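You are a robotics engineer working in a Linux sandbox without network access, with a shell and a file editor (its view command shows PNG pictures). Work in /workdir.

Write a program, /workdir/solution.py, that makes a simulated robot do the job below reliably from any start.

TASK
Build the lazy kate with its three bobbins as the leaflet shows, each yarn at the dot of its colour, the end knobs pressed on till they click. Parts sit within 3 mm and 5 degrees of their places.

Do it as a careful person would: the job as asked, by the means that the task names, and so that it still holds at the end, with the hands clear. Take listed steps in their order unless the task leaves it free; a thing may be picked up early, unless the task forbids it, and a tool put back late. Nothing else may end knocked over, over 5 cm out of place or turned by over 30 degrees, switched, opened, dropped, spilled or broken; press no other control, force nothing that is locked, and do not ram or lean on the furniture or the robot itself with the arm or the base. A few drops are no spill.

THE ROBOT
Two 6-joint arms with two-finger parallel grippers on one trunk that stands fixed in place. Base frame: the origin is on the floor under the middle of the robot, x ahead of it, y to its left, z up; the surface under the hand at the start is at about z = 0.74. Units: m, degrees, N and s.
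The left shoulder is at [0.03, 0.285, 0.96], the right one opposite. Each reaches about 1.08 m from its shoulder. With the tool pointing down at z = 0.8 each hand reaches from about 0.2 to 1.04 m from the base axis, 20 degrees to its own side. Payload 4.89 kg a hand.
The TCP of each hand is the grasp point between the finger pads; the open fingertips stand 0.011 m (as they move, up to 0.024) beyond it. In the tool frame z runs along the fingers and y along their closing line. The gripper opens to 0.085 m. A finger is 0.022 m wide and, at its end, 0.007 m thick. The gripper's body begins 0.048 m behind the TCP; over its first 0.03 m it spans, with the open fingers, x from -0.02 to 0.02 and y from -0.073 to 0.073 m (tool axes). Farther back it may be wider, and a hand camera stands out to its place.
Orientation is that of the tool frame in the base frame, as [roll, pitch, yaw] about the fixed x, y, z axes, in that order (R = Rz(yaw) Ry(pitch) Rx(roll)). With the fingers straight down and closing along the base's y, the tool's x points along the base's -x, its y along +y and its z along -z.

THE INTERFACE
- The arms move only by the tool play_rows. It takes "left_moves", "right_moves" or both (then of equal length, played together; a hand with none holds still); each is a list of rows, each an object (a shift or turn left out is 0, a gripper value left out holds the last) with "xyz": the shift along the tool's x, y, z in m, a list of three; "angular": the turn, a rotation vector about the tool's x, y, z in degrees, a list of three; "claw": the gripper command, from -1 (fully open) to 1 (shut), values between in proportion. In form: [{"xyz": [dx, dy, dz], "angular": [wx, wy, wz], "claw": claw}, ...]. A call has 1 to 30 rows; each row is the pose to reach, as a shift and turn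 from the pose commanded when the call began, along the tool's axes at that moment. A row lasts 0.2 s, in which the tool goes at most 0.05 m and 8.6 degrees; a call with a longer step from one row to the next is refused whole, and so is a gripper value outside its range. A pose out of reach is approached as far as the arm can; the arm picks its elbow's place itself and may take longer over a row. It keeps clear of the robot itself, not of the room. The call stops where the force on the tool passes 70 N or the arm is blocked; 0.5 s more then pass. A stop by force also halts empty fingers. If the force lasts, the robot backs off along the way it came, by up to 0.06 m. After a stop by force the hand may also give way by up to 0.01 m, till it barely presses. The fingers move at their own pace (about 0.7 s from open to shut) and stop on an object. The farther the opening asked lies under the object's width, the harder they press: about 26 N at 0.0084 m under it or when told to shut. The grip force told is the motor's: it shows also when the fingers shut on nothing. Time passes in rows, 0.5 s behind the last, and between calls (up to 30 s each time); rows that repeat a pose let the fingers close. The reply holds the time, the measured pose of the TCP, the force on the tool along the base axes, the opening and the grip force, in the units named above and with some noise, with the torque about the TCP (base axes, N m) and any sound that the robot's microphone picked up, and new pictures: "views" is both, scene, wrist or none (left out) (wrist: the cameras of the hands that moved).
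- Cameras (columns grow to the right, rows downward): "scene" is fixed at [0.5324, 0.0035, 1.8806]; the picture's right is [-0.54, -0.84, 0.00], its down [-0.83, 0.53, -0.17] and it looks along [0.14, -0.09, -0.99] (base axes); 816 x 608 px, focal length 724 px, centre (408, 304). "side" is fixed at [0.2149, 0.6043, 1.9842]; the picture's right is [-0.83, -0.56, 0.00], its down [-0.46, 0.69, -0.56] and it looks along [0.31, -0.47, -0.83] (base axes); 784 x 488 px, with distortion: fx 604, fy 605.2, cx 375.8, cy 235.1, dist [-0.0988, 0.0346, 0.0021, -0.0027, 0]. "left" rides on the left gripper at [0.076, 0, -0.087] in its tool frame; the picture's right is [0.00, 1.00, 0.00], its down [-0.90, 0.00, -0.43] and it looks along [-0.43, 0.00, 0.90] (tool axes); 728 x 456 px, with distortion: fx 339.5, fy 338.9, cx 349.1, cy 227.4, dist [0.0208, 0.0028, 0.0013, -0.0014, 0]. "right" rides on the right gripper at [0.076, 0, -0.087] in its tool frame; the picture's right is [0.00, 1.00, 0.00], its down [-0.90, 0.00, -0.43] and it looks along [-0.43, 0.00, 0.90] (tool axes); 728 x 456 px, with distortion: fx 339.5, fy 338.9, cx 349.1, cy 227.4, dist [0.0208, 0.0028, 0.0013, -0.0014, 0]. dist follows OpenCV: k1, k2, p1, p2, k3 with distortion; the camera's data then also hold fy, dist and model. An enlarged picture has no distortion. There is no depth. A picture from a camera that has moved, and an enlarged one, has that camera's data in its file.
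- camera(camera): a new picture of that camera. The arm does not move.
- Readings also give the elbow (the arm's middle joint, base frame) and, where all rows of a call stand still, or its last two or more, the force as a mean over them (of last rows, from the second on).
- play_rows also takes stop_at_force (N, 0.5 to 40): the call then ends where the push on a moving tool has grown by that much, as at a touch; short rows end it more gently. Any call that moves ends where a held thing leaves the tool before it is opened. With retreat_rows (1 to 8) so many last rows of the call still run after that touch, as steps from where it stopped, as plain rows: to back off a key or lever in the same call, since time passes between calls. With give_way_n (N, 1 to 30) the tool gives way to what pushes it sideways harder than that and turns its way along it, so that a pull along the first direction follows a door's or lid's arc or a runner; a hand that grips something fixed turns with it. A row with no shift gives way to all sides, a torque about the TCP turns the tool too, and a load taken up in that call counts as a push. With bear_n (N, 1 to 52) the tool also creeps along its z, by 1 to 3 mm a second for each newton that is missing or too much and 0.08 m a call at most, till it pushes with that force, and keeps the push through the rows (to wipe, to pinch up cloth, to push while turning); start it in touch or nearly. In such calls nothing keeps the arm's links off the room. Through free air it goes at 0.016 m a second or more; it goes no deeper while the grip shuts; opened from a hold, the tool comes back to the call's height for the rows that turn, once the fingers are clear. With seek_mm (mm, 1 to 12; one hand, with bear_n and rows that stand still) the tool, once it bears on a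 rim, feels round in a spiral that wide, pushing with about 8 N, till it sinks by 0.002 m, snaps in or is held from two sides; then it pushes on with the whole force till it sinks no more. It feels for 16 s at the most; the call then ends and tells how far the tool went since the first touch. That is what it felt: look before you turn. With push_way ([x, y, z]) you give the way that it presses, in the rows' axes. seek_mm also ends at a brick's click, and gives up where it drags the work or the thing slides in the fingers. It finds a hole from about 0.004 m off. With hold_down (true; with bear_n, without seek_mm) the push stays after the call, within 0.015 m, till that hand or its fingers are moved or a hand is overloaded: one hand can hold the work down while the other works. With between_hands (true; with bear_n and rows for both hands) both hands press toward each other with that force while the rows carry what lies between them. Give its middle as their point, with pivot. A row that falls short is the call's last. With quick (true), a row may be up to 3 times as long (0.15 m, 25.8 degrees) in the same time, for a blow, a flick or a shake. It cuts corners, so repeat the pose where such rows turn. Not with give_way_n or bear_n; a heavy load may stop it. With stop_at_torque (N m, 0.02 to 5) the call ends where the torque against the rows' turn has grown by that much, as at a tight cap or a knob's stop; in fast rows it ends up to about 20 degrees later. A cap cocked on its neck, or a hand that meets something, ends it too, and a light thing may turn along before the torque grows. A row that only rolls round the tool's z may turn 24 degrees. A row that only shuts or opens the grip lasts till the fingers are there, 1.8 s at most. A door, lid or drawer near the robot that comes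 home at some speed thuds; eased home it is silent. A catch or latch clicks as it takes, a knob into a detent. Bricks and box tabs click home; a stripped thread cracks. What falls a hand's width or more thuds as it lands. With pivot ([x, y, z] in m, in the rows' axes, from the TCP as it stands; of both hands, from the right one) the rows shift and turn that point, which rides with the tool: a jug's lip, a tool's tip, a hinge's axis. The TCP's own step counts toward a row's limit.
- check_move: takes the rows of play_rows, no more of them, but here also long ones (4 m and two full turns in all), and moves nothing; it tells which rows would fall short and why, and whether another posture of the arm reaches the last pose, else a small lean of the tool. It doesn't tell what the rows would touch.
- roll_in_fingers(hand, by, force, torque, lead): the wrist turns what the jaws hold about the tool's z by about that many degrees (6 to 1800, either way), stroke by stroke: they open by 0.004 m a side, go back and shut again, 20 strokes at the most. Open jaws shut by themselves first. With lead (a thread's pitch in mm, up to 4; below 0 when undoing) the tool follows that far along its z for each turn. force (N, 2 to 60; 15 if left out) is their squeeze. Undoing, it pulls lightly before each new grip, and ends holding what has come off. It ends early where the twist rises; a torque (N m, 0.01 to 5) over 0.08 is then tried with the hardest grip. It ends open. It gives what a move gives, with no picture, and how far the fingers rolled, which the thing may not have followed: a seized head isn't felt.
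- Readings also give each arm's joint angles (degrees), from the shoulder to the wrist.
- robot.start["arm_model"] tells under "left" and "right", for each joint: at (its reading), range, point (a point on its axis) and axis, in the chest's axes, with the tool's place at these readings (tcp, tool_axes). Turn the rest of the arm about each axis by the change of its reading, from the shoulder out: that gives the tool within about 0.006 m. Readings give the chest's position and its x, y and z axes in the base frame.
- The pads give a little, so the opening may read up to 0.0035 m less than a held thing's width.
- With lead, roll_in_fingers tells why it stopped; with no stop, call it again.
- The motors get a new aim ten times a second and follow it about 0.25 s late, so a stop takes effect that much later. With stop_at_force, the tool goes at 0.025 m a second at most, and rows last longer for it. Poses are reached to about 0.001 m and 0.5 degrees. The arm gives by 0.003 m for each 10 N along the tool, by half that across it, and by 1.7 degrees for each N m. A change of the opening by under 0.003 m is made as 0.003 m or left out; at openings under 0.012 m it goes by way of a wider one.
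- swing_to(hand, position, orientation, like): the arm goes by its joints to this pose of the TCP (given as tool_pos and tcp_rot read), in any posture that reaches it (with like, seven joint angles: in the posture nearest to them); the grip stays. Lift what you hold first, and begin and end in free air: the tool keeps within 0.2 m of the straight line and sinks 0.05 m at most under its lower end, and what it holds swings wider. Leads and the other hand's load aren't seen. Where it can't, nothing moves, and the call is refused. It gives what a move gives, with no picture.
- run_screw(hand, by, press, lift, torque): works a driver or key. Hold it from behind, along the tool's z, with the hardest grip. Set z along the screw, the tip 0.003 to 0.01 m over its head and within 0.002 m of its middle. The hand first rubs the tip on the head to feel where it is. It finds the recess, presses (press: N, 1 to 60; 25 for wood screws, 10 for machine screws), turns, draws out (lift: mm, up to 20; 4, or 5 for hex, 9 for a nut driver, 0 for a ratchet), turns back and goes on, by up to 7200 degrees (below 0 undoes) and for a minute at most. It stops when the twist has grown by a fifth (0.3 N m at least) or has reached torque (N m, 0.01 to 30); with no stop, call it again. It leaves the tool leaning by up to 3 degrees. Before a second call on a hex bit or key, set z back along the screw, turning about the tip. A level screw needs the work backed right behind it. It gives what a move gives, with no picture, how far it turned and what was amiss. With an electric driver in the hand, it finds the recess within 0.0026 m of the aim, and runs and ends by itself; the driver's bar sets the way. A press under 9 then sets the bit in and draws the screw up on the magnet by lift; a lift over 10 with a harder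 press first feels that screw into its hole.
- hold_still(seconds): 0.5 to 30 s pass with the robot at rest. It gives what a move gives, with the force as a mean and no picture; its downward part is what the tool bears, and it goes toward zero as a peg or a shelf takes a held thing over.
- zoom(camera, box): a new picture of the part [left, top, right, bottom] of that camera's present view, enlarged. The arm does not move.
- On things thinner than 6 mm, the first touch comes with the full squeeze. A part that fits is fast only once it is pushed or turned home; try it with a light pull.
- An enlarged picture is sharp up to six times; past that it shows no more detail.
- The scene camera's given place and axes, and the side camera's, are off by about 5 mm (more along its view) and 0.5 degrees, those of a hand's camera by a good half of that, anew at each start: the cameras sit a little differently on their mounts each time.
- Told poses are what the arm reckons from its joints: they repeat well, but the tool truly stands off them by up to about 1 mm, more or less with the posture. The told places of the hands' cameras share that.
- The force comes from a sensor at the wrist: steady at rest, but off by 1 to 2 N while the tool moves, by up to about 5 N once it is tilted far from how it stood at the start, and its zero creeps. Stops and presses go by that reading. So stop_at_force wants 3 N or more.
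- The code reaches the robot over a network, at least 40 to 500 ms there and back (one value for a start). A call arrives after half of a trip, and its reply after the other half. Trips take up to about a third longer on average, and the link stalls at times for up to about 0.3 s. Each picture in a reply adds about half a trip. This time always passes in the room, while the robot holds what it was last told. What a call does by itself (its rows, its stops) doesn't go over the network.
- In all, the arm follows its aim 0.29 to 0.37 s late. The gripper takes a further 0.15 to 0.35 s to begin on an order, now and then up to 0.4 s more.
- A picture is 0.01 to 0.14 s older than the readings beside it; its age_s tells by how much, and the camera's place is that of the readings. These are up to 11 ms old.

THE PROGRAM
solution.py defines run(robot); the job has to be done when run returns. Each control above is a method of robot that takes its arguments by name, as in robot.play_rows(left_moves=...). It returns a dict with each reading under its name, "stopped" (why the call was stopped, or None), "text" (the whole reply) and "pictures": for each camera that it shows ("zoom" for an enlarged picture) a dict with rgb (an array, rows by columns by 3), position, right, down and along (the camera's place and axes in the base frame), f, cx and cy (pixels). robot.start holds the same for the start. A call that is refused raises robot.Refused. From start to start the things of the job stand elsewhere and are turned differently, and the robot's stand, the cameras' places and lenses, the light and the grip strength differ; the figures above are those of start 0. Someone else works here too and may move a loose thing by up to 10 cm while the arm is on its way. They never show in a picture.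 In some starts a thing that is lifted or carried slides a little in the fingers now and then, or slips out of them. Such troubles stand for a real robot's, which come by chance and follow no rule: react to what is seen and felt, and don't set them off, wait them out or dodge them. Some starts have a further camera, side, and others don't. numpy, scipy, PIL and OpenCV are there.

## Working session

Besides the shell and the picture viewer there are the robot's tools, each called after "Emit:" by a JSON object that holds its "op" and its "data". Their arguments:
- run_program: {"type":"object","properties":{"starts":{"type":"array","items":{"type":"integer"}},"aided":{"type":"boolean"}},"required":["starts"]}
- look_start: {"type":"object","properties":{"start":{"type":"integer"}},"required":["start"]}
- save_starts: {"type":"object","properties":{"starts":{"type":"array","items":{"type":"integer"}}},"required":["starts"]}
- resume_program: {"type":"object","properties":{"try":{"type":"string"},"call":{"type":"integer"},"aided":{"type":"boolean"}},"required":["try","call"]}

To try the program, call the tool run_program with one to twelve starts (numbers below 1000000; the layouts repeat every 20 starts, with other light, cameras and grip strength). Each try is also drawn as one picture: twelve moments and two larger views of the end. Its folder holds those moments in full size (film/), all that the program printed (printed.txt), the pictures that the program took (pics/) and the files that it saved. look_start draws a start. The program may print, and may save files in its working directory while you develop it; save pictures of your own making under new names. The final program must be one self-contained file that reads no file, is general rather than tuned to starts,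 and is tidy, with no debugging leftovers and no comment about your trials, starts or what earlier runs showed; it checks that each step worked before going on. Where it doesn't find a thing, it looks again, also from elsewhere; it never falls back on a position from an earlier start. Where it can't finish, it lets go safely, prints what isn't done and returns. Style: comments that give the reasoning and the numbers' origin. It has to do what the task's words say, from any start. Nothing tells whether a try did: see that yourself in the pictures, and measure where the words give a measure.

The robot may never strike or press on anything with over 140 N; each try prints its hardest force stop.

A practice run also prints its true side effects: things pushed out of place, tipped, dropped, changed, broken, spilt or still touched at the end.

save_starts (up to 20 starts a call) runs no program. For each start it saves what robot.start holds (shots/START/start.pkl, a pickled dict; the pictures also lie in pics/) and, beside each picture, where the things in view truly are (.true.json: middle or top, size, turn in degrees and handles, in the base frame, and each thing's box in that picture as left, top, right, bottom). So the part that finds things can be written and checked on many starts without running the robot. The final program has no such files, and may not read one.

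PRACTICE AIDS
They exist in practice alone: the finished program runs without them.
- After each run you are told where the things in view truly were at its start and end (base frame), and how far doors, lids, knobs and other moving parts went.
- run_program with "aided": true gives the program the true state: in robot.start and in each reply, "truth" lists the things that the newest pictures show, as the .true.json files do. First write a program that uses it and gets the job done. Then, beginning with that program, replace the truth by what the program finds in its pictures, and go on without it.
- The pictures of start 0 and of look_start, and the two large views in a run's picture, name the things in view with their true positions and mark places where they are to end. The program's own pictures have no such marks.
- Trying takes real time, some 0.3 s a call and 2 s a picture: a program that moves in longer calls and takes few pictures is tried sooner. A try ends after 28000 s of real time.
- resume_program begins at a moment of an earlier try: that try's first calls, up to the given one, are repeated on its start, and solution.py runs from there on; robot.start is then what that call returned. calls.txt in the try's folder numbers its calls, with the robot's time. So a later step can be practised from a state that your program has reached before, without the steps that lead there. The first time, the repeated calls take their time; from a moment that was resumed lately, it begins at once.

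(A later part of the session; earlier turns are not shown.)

```bash
cd /workdir && cat src/d_survey.py
```

```text
# --------------------------------------------------------------- surveying

# Tints are (log red/green, log blue/green, log brightness) less the table's own, which takes
# out each camera's colour cast and exposure. Mean and spread, as sampled from pictures.
TINTS = {
    "table": ((0, 0, 0), (0.05, 0.07, 0.25)),
    "shadow": ((0.03, 0, -0.6), (0.06, 0.09, 0.25)),
    "teal": ((-0.33, 0.38, -0.05), (0.06, 0.07, 0.25)),
    "cherry": ((0.22, -0.11, -0.05), (0.07, 0.1, 0.25)),
    "walnut": ((0.14, 0.08, -0.38), (0.07, 0.09, 0.2)),
    "maple": ((-0.09, 0.08, 0.35), (0.05, 0.07, 0.15)),
    "black": ((-0.2, 0.33, -0.85), (0.12, 0.1, 0.25)),
    "white": ((-0.22, 0.34, 0.5), (0.07, 0.08, 0.2)),
    "red": ((1.05, 0.37, -0.65), (0.3, 0.15, 0.35)),
    "yellow": ((-0.03, -1.0, -0.2), (0.1, 0.3, 0.35)),
    "blue": ((-0.75, 1.05, -0.45), (0.18, 0.22, 0.35)),
}
COLOURS = {"base": "cherry", "bar": "cherry", "thick tray": "teal", "thin tray": "teal", "washer": "black",
           "whorl": "walnut", "flange": "maple", "knob": "white", **{yarn + " core": yarn for yarn in YARNS}}

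TABLE_LEVEL = 0.74          # as the task tells; measured again on the base
CELL = 2.5 * MM
CELLS = np.stack(np.meshgrid(np.arange(0.36, 1.12, CELL), np.arange(-0.72, 0.7, CELL),
                             TABLE_LEVEL + 0.025, indexing="ij"), -1)[:, :, 0]      # all that the hands reach


def tint_of(rgb):
    log = np.log(rgb + 6)       # lifted, so that grain in the dark is no colour
    return np.stack([log[..., 0] - log[..., 1], log[..., 2] - log[..., 1], log.mean(-1)], -1)


def grown(mask, cells):
    return cv2.dilate(mask.astype(np.uint8), cv2.getStructuringElement(cv2.MORPH_ELLIPSE, (2 * cells + 1,) * 2)) > 0


def stencil(mask):
    """Weights that give 1 for a patch of just this shape: colour inside counts for it, colour round it against."""
    rim = grown(mask, 4) & ~grown(mask, 1)
    return (mask / max(mask.sum(), 1) - 0.6 * rim / max(rim.sum(), 1)).astype(np.float32)


class Chart:
    """A picture redrawn as a plan of the table, with each cell's chance of having each colour."""

    def __init__(self, view):
        self.view = view
        self.pixels = view.project(CELLS)
        self.seen = view.contains(self.pixels) & ~view.hidden(CELLS)
        tints = tint_of(view.sample(cv2.GaussianBlur(view.rgb, (0, 0), 0.7), self.pixels))
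        warm = tints[self.seen & (tints[..., 1] < -0.2)][::7]
        table = np.median(warm, axis=0) if len(warm) else np.zeros(3)
        for _ in range(8):      # the table's tint is the commonest of the warm ones
            weight = np.exp(-np.sum(((warm - table) / TINTS["table"][1]) ** 2, -1) / 2) + 1e-12
            table = weight @ warm / weight.sum() if len(warm) else table
        odds = {name: (1 + np.sum(((tints - table - mean) / spread) ** 2, -1) / 6) ** -4.5
                for name, (mean, spread) in TINTS.items()}
        total = sum(odds.values()) + 1e-3       # with a little left for "none of these"
        self.chance = {name: (odd / total * self.seen).astype(np.float32) for name, odd in odds.items()}

    def cell_of(self, points):
        """The (row, column) behind or in front of which the camera sees each point."""
        return (self.view.at_height(points, CELLS[0, 0, 2]) - CELLS[0, 0])[..., :2] / CELL

    def cover(self, thing, corner, size):
        """Which cells of a window the thing covers in the picture."""
        hull = cv2.convexHull(((self.cell_of(thing.hull) - corner)[:, ::-1] * 16).astype(np.int32))
        return cv2.fillPoly(np.zeros(size, np.uint8), [hull], 255, cv2.LINE_AA, shift=4) > 200

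    def erase(self, thing, margin=2, colours=TINTS):
        covered = grown(self.cover(thing, 0, self.seen.shape), margin)
        for colour in colours:
            self.chance[colour][covered] = 0

    def overlay(self, thing, slack):
        """The thing shifted by up to slack cells so that it covers its colour best, scored by that."""
        cells = self.cell_of(thing.hull)
        corner = cells.min(0).astype(int) - 5
        size = cells.max(0).astype(int) + 6 - corner
        rows, columns = [np.clip(np.arange(c - slack, c + s + slack), 0, n - 1) for c, s, n in zip(corner, size, self.seen.shape)]
        fill = cv2.matchTemplate(self.chance[COLOURS[thing.name]][np.ix_(rows, columns)],
                                 stencil(self.cover(thing, corner, size)), cv2.TM_CCORR)
        shift = (np.array(np.unravel_index(fill.argmax(), fill.shape)) - slack) * CELL
        return Thing(thing.name, thing.pose.shifted([*shift, 0]), float(fill.max()))

    def peaks(self, name, count):
        """Up to count places (point, heading) where a patch has this thing's colour and footprint."""
        shape = SHAPES[name]
        ticks = np.arange(-int(np.hypot(*shape.half[:2]) / CELL) - 5, int(np.hypot(*shape.half[:2]) / CELL) + 6) * CELL
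        around = np.stack(np.meshgrid(ticks, ticks, 0, indexing="ij"), -1)[:, :, 0]
        headings = np.arange(0, 180, 5) if isinstance(shape, Board) else [0]
        fills = []
        for yaw in headings:
            footprint = shape.distance(around @ turn(UP, yaw) + shape.middle) < 0
            fills.append(cv2.filter2D(self.chance[COLOURS[name]], -1, stencil(footprint), borderType=cv2.BORDER_CONSTANT))
        fill, best = np.max(fills, axis=0), np.argmax(fills, axis=0)
        found = []
        while len(found) < count and fill.max() > 0.15:
            at = np.unravel_index(fill.argmax(), fill.shape)
            found.append((CELLS[at], headings[best[at]]))
            fill[np.linalg.norm(CELLS - CELLS[at], axis=-1) < 0.9 * max(shape.width, shape.height)] = 0
        return found

    def leaflet(self, level):
        """The leaflet stands behind the work, on the near edge of the largest white patch."""
        white = (self.chance["white"] > 0.5) & (CELLS[..., 0] > 0.7)
        count, labels, stats, _ = cv2.connectedComponentsWithStats(
            cv2.morphologyEx(white.astype(np.uint8), cv2.MORPH_CLOSE, np.ones((3, 3))))
        if count < 2 or stats[1:, cv2.CC_STAT_AREA].max() * CELL ** 2 < 0.004:
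            return None
        patch = CELLS[labels == 1 + stats[1:, cv2.CC_STAT_AREA].argmax()]
        hull = cv2.approxPolyDP(cv2.convexHull(patch[:, :2].astype(np.float32)), 5 * MM, True)[:, 0]
        near = np.argmin(np.roll(hull, -1, axis=0)[:, 1] - hull[:, 1])      # the hull runs anticlockwise
        left, right = [self.view.at_height(np.r_[hull[i % len(hull)], patch[0, 2]], level) for i in (near, near + 1)]
        R = turn(UP, heading(right - left)) @ turn([1, 0, 0], LEAFLET_LEAN)
        return Thing("leaflet", Pose((left + right) / 2 + R[:, 1] * LEAFLET.half[1], R))


def resting(shape, R, point, floor):
    """The pose of orientation R that has the shape's middle over point and its lowest part on floor."""
    if isinstance(shape, Board):
        drop = abs(R[2]) @ shape.half
    else:
        drop = abs(R[2, 2]) * shape.half[2] + np.hypot(*R[2, :2]) * shape.radius
    return Pose(np.r_[point[:2], floor + drop] - R @ shape.middle, R)


def lying(yaw):
    """On its side, with its top toward yaw."""
    return turn(UP, yaw) @ turn([0, 1, 0], 90)


class Table:
    """What is known to stand where."""

    def __init__(self):
        self.level = TABLE_LEVEL
        self.base = None
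        self.leaflet = None
        self.trays = []
        self.loose = []
        self.built = {}         # (name, place): pose in the base's axes

    def kate(self):
        return [Thing("base", self.base)] + [Thing(name, self.base * pose) for (name, _), pose in self.built.items()]

    def things(self):
        return self.kate() + self.trays + self.loose + ([self.leaflet] if self.leaflet else [])

    def floors(self, point, doubt):
        """The levels on which a thing that is within doubt of point may rest."""
        levels, on_table = [], True
        for board in self.trays + ([Thing("base", self.base)] if self.base else []):
            gap = outside(abs(board.pose.inverse()(point) - board.shape.middle)[:2] - board.shape.half[:2])
            levels += [self.level + board.shape.height] * int(gap < doubt)
            on_table &= gap > -doubt
        return levels + [self.level] * int(on_table)

    def missing(self, name):
        return (1 if name == "bar" or name.endswith("core") else 3) - sum(built == name for built, _ in self.built)

    def find(self, chart, name, count):
        """The best count patches of this thing's colour whose edges fit its shape too."""
        view, shape, found = chart.view, SHAPES[name], []
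        for point, yaw in chart.peaks(name, count + 2):
            if isinstance(shape, Board):
                turns = [turn(UP, yaw + by + half) for by in (-3, -1.5, 0, 1.5, 3) for half in (0, 180)[:1 + (shape is BASE)]]
            else:
                turns = [np.eye(3)] + [lying(yaw) for yaw in range(0, 180, 12) if shape is CORE]
            loose = shape not in (BASE, THICK_TRAY, THIN_TRAY)
            guesses = []
            for R, floor in itertools.product(turns, self.floors(point, 40 * MM) if loose else [self.level]):
                middle = view.at_height(point, resting(shape, R, point, floor)(shape.middle)[2])
                guess = chart.overlay(Thing(name, resting(shape, R, middle, floor)), 8)
                guess.score -= 0.2 * (loose and floor not in self.floors(guess.middle, 2 * MM))
                guesses.append(guess)
            fill = max(guess.score for guess in guesses)
            step = max(MM, view.pixel_size(point))
            pose, score = search([view], shape, [g.pose for g in guesses if g.score > fill - 0.06], grid(5 * MM, step), step)
            pose, _ = refine([view], shape, pose, [2 * MM, 2 * MM, 0, 0, 0, 4], (2, 1.5, 1.5))
            found.append(Thing(name, pose, score * fill))
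        kept = []
        for thing in sorted(found, key=lambda thing: -thing.score):
            if thing.score > PLAUSIBLE and all(other.distance(thing.middle) > 0 for other in kept):
                kept.append(thing)
        return kept[:count]

    def find_rods(self, view):
        """Polished rods have no colour of their own. The tray's sockets say where to look for them,
        and as the tray looks alike when turned half round, the edges seen there say on which side first."""
        shape, rods = rod_top(ROD.height - SOCKET_DEPTH), []
        for tray, half in itertools.product([tray for tray in self.trays if tray.shape is THICK_TRAY], (0, 180)):
            poses = [Pose(socket + UP * shape.height) for socket in (tray.pose * Pose(R=turn(UP, half)))(SOCKETS)]
            step = view.pixel_size(poses[0].p) / 2
            scores = [search([view], shape, [pose], grid(3 * MM, step), step)[1] for pose in poses]
            rods += [Thing("rod", pose, (score + max(scores)) / 2) for pose, score in zip(poses, scores)]
        return rods

    def find_base(self, chart):
        found = self.find(chart, "base", 1)
        if found:
            self.base = found[0].pose
        return bool(found)

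    def survey(self, chart):
        """Replace what is known by what the chart shows, as far as it sees."""
        def out_of_sight(thing):
            return not chart.view.contains(chart.view.project(thing.middle), 20) or chart.view.hidden(thing.middle)

        self.leaflet = self.leaflet or chart.leaflet(self.level)
        if self.leaflet:
            chart.erase(self.leaflet, 4)
        if not self.trays or not any(out_of_sight(tray) for tray in self.trays):
            self.trays = self.find(chart, "thick tray", 1) + self.find(chart, "thin tray", 1)
        base, *built = self.kate()
        chart.erase(base, colours=["cherry"])
        for thing in built:
            chart.erase(thing)
        self.loose = [thing for thing in self.loose if out_of_sight(thing)]
        for name in ("washer", "whorl", "flange", "bar", "knob", *[yarn + " core" for yarn in YARNS]):
            if self.missing(name):
                self.loose += self.find(chart, name, self.missing(name))
        if self.missing("rod") and not any(thing.name == "rod" for thing in self.loose):
            self.loose += self.find_rods(chart.view)


PLAUSIBLE = 0.1
```

```bash
cd /workdir && cat src/e_hand.py src/z_log.py x2.py
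```

```text
# ------------------------------------------------------------------ moving

CAMERA_AT = np.array([0.076, 0, -0.087])    # the hand camera in the tool frame
FULL_OPEN = 0.085


def pointing_down(yaw):
    """Fingers down; at yaw 0 they close along y and the camera is on the robot's side."""
    return turn(UP, yaw) @ np.diag([-1.0, 1.0, -1.0])


def tip_reach(opening):
    """How far the fingertips stand beyond the TCP: they ride on 57 mm links, 11 mm out when open, 24 when shut."""
    return 0.024 - 0.057 + np.sqrt(0.057 ** 2 - (opening / 2 - 0.006) ** 2)


FINGER = Board((22, 14, 40))


class Hand:
    def __init__(self, robot, side):
        self.robot, self.side = robot, side
        self.outward = 1 if side == "left" else -1
        self.mount = Pose()
        self.read(robot.start)
        self.aim = self.pose        # the commanded pose, from which rows are reckoned

    def read(self, reply):
        self.reply = reply
        self.pose = Pose(reply[self.side + "_tool_pos"],
                         Rotation.from_euler("xyz", reply[self.side + "_tcp_rot"], degrees=True).as_matrix())
        self.opening = reply[self.side + "_width"]
        self.force = np.array(reply.get(self.side + "_mean force", reply[self.side + "_force"]), float)

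    def rows_to(self, targets, step, rest=0):
        """Poses at most step and 8 degrees apart that lead from the aim through the targets."""
        poses, last = [], self.aim
        for target in targets:
            six = np.r_[target.p - last.p, Rotation.from_matrix(target.R @ last.R.T).as_rotvec()]
            count = int(np.ceil(max(np.linalg.norm(six[:3]) / step, np.degrees(np.linalg.norm(six[3:])) / 8, 1e-6)))
            poses += [last.nudged(six * k / count) for k in range(1, count + 1)]
            last = target
        return poses + [last] * rest

    def row(self, pose):
        relative = self.aim.inverse() * pose
        return {"xyz": relative.p.tolist(), "angular": Rotation.from_matrix(relative.R).as_rotvec(degrees=True).tolist()}

    def move(self, *targets, opening=None, step=0.04, rest=0, **options):
        """Go through the targets. Returns why the arm stopped early, or None."""
        poses = self.rows_to(targets, step, rest)
        for first in range(0, len(poses), 30):
            part = poses[first:first + 30]
            rows = [self.row(pose) for pose in part]
            if opening is not None:
                rows[0]["claw"] = float(np.clip(1 - 2 * opening / FULL_OPEN, -1, 1))
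            self.read(self.robot.play_rows(**{self.side + "_moves": rows}, **options))
            LOG(self, part[-1], options)
            self.aim = part[-1]
            if self.reply["stopped"] or "bear_n" in options:
                self.aim = self.pose
                return self.reply["stopped"]
        return None

    def grip(self, opening):
        self.move(opening=opening, rest=2)

    def settle(self, target, within=0.3 * MM):
        """Joint friction leaves the tool up to a millimetre off its aim; steer that out by the readings."""
        for _ in range(4):
            error = np.r_[target.p - self.pose.p, Rotation.from_matrix(target.R @ self.pose.R.T).as_rotvec()]
            if np.linalg.norm(error[:2]) < within and abs(error[2]) < 3 * within and np.linalg.norm(error[3:]) < np.radians(0.4):
                break
            self.move(self.aim.nudged(0.8 * error), rest=1)

    def fingers(self):
        reach = tip_reach(self.opening)
        return [(FINGER, self.pose * Pose([0, side * (self.opening / 2 + 0.007), reach])) for side in (-1, 1)]

    def look(self, point=None, radius=None):
        """A picture: the whole view, or enlarged round a ball about point."""
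        if point is None:
            picture = self.robot.camera(camera=self.side)["pictures"][self.side]
        else:
            start = View(self.robot.start["pictures"][self.side])
            tool = Pose(self.robot.start[self.side + "_tool_pos"],
                        Rotation.from_euler("xyz", self.robot.start[self.side + "_tcp_rot"], degrees=True).as_matrix())
            start.camera = self.pose * tool.inverse() * start.told * self.mount
            picture = self.robot.zoom(camera=self.side, box=zoom_box(start, point, radius))["pictures"]["zoom"]
        view = View(picture, self.mount)
        view.blockers = self.fingers()
        return view


def zoom_box(view, point, radius):
    """The part of the view that holds a ball about point, at most six times enlarged."""
    pixels = view.project(point + radius * np.vstack([view.camera.R.T, -view.camera.R.T]))
    half = view.size * np.clip(np.max(np.ptp(pixels, axis=0) / view.size), 1 / 6, 0.98) / 2
    middle = np.clip((pixels.min(0) + pixels.max(0)) / 2, half, view.size - half)
    return [float(v) for v in (*(middle - half), *(middle + half))]


def camera_on(point, R, distance, off=17):
    """The tool pose of orientation R whose camera sees point from distance, off degrees from the tool's z."""
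    ray = np.array([-np.sin(np.radians(off)), 0, np.cos(np.radians(off))])
    return Pose(point - R @ (CAMERA_AT + distance * ray), R)
import sys
def LOG(h,target,options):
    r=h.reply;extra=[l for l in r['text'].split('\n') if not l.startswith(('left','right','chest','time'))]
    print(' ',h.side[0],r['time'],np.round(target.p,4),'e',np.round((h.pose.p-target.p)*1000,1),'F',h.force.round(1),'w',h.opening,r[h.side+'_gripper_force'],options or '',(r['stopped'] or '')[:90],[e for e in extra if e!=r['stopped']] or '')
np.set_printoptions(precision=4,suppress=True,linewidth=200)
def calibrate(h,base):
    views=[];ms=[]
    for yaw,tilt,dist,off in((0,0,0.34,17),(-70,0,0.28,17),(0,20,0.28,10),(70,0,0.28,17),(0,-20,0.28,22)):
        h.move(camera_on(base.p,pointing_down(yaw)@turn([0,1,0],tilt),dist,off),rest=1)
        v=h.look(base.p,0.11);views.append(v)
        p,sc=search([v],BASE,[base],grid(0.008,0.001),0.001)
        p,sh=refine([v],BASE,p,[.005,.005,.005,.5,.5,1]);ms.append(v.match(BASE,p,1.5,0.7))
    def unpack(x): return Pose().nudged(x[:6]),base.nudged(np.r_[x[6:9],0,0,x[9]])
    def res(x):
        m,b=unpack(x);return np.concatenate([misfit(v,k,b,v.told*m)*np.sqrt(k[3]) for v,k in zip(views,ms)])
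    r=least_squares(res,np.zeros(10),loss='soft_l1',f_scale=0.2,x_scale=1e-3)
    print('cal',r.x[:3]*1000,np.degrees(r.x[3:6]),r.x[6:9]*1000,np.median(abs(r.fun)))
    h.mount,b=unpack(r.x);return b
def show(t,p): print(t,p.p,'lean deg',np.degrees(p.axis[:2]).round(2))

def where(h,shape,guess,yaw,r,span=0.008):
    vs=[]
    for dist,off in((0.23,3),(0.19,25)):
        h.move(camera_on(guess.p,pointing_down(yaw),dist,off),rest=1);vs.append(h.look(guess.p,r))
    p,sc=search(vs,shape,[guess],grid((span,span,0.003),0.001,np.eye(3)),0.001)
    p,sh=refine(vs,shape,p,[.003,.003,.003,1,1,2]);show(('found',round(sc,2),round(sh,2)),p);return p
def run(robot):
    L,R=Hand(robot,'left'),Hand(robot,'right')
    T=robot.start['truth']
    t=[t for t in T if 'base' in t['name']][0];Q=turn(UP,t['yaw']);base0=Pose(np.r_[t['centre'][:2],0.772]+Q@[0,0.006,0],Q)
    park=lambda h:h.move(Pose(h.aim.p*[1,1,0]+[0,0,1.05],h.aim.R),Pose([0.33,0.55*h.outward,1.12],pointing_down(0)))
    park(L);R.base=calibrate(R,base0);park(R);L.base=calibrate(L,base0)
    def get(n): return sorted([t for t in T if n in t['name']],key=lambda t:t['centre'][0])
    def pick(h,shape,p,yaw,tip_z):
        w=shape.width;Rm=pointing_down(yaw)
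        g=Pose(p.p*[1,1,0]+[0,0,tip_z+tip_reach(w)],Rm)
        h.move(g.raised(p.p[2]-tip_z+0.01),opening=min(w+0.016,0.085));h.move(g,step=0.005,stop_at_force=10);h.settle(g,0.0005);h.grip(0)
        return h.pose.inverse()*p
    def inhand(h,shape,held,r):
        v=h.look(h.pose(held.p),r);g=h.pose*held
        p,sc=search([v],shape,[g],grid(0.002,0.0004,np.eye(3)),0.0004)
        p,sh=refine([v],shape,p,[.002,.002,.002,2,2,2]);n=h.pose.inverse()*p
        print('held',round(sc,2),round(sh,2),held.p*1000,n.p*1000,np.degrees(n.axis[:2]));return n
    def tip(h,k,exposed):
        g=Pose(h.base(PLACES[k])+[0,0,0.131]);v=h.look(g.p-[0,0,0.015],0.03);s=rod_top(exposed)
        p,sc=search([v],s,[g],grid(0.003,0.0003),0.0003)
        p,sh=refine([v],s,p,[.002,.002,.0003,.5,.5,0]);print('tip',round(sc,2),round(sh,2),(p.p-g.p)*1000);return p.p
    for k,t in enumerate(get('rod')):
        rod=where(L,rod_top(0.128),Pose(np.r_[t['centre'][:2],0.898]),8,0.06,0.002)
        held=pick(L,ROD,rod,8,rod.p[2]-0.061)
        L.move(L.aim.raised(0.04),step=0.01)
        tgt=Pose(L.base(PLACES[k])+[0,0,0.152]-pointing_down(8)@held.p,pointing_down(8))
        L.move(tgt.raised(0.015),rest=1)
        v=L.look(L.pose(held([0,0,-0.11])),0.04)
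        p,sh=refine([v],ROD,L.pose*held,[.001,.001,.001,1,1,0],(16,12,8,4,3,2,1.5));held=L.pose.inverse()*p;print('held',sh,held.p*1000,np.degrees(held.axis))
        tgt=Pose(L.base(PLACES[k])-pointing_down(8)@held([0,0,-0.152]),pointing_down(8))
        L.move(tgt.raised(0.003));L.settle(tgt.raised(0.003))
        L.move(L.aim.raised(-0.04),step=0.004,stop_at_force=25);print('depth',(tgt.p[2]-L.pose.p[2])*1000)
        L.grip(0.03);L.move(L.aim.raised(0.09))
    level=0
    for h,n,shape in((L,'washer',WASHER),(R,'whorl',WHORL),(R,'core',CORE),(R,'flange',FLANGE)):
        if n=='whorl':park(L)
        things=get(n)
        if n=='core':things=[things[1],things[2],things[0]]
        for k,t in enumerate(things):
            print('==',n,k)
            h.move(Pose(h.aim.p*[1,1,0]+[0,0,1.0],h.aim.R),Pose(np.r_[t['centre'][:2],1.0],pointing_down(0)))
            p=where(h,shape,Pose(np.r_[t['centre'][:2],t['foot_top_z'][1]]),0,0.04)
            deep=0.025 if n=='core' else shape.height-0.002
            held=pick(h,shape,p,0,p.p[2]-deep)
            top=h.base(PLACES[k])+[0,0,0.131];Rm=pointing_down(0)
            over=lambda held,top:Pose(top-Rm@held([0,0,-shape.height]),Rm)
            stage=over(held,top).shifted([0.035,0,0.03])
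            h.move(Pose(h.aim.p*[1,1,0]+[0,0,stage.p[2]],Rm),stage,rest=1)
            held=inhand(h,shape,held,0.035);top=tip(h,k,0.131-level)
            tgt=over(held,top);h.move(tgt.raised(0.015),tgt.raised(0.003));h.settle(tgt.raised(0.003))
            d=min(0.131-level+0.002,0.044+(tgt.p[2]-top[2]))
            h.move(h.aim.raised(-0.003-d),step=0.005,stop_at_force=8);print('depth',(tgt.p[2]-h.pose.p[2])*1000,'left to fall',(0.131-level-tgt.p[2]+h.pose.p[2])*1000)
            h.grip(min(shape.width+0.016,0.085));h.move(Pose(h.aim.p*[1,1,0]+[0,0,0.96],Rm),rest=1);h.look(top-[0,0,0.131-level],0.06)
        level+=shape.height
    park(R);h=L;print('== bar')
    L.move(Pose([0.74,0.39,1.05],pointing_down(0)))
    p=where(L,BAR,Pose([0.745,0.396,0.780],turn(UP,-8)),-8,0.13)
    held=pick(L,BAR,p,heading(p.R[:,0]),0.770)
    yaw=heading(L.base.R[:,0])+180;Rm=pointing_down(yaw);top=L.base.p+[0,0,0.131]
    stage=Pose(top-Rm@held([0,0,-0.012]),Rm).raised(0.03)
    L.move(Pose(L.aim.p*[1,1,0]+[0,0,1.0],L.aim.R),stage.raised(0.02),stage,rest=1)
    L.look();held=inhand(L,BAR,held,0.13)
    want=Pose(top+[0,0,0.012],turn(UP,yaw));tgt=want*held.inverse()
    L.move(tgt.raised(0.003));L.settle(tgt.raised(0.003));L.look()
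    L.move(L.aim.raised(-0.035),step=0.004,stop_at_force=8);print('depth',(tgt.p[2]-L.pose.p[2])*1000)
    L.grip(0.045);L.move(L.aim.raised(0.08),rest=1);L.look()
    for k in range(3):
        print('== knob')
        g=np.array([0.717,0.3446,0.790])+(k-1)*0.07*np.array([np.cos(np.radians(-8)),np.sin(np.radians(-8)),0])
        L.move(Pose(g*[1,1,0]+[0,0,1.0],pointing_down(0)))
        p=where(L,KNOB,Pose(g),0,0.03)
        held=pick(L,KNOB,p,0,0.772);Rm=pointing_down(0);top=L.base(PLACES[k])+[0,0,0.131]
        over=lambda held,top:Pose(top-Rm@held([0,0,-KNOB.height]),Rm)
        stage=over(held,top).shifted([0.035,0,0.03])
        h.move(Pose(h.aim.p*[1,1,0]+[0,0,stage.p[2]],Rm),stage,rest=1)
        held=inhand(h,KNOB,held,0.025);top=tip(h,k,0.013)
        tgt=over(held,top);h.move(tgt.raised(0.015),tgt.raised(0.003));h.settle(tgt.raised(0.003))
        for f in(5,12,25,35):
            h.move(h.aim.raised(-0.03),step=0.004,stop_at_force=f);print('depth',f,(tgt.p[2]-h.pose.p[2])*1000)
        h.grip(0.04);h.move(h.aim.raised(0.06),rest=1);h.look(top,0.03)
    L.move(camera_on(L.base.p+[0,0,0.1],pointing_down(-37)@turn([0,1,0],-45),0.25,25),rest=1);L.look(L.base.p+[0,0,0.07],0.1);L.look(L.base.p+[0,0,0.115],0.02);L.look(L.base.p+[0,0,0.015],0.02)
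    park(L)
```

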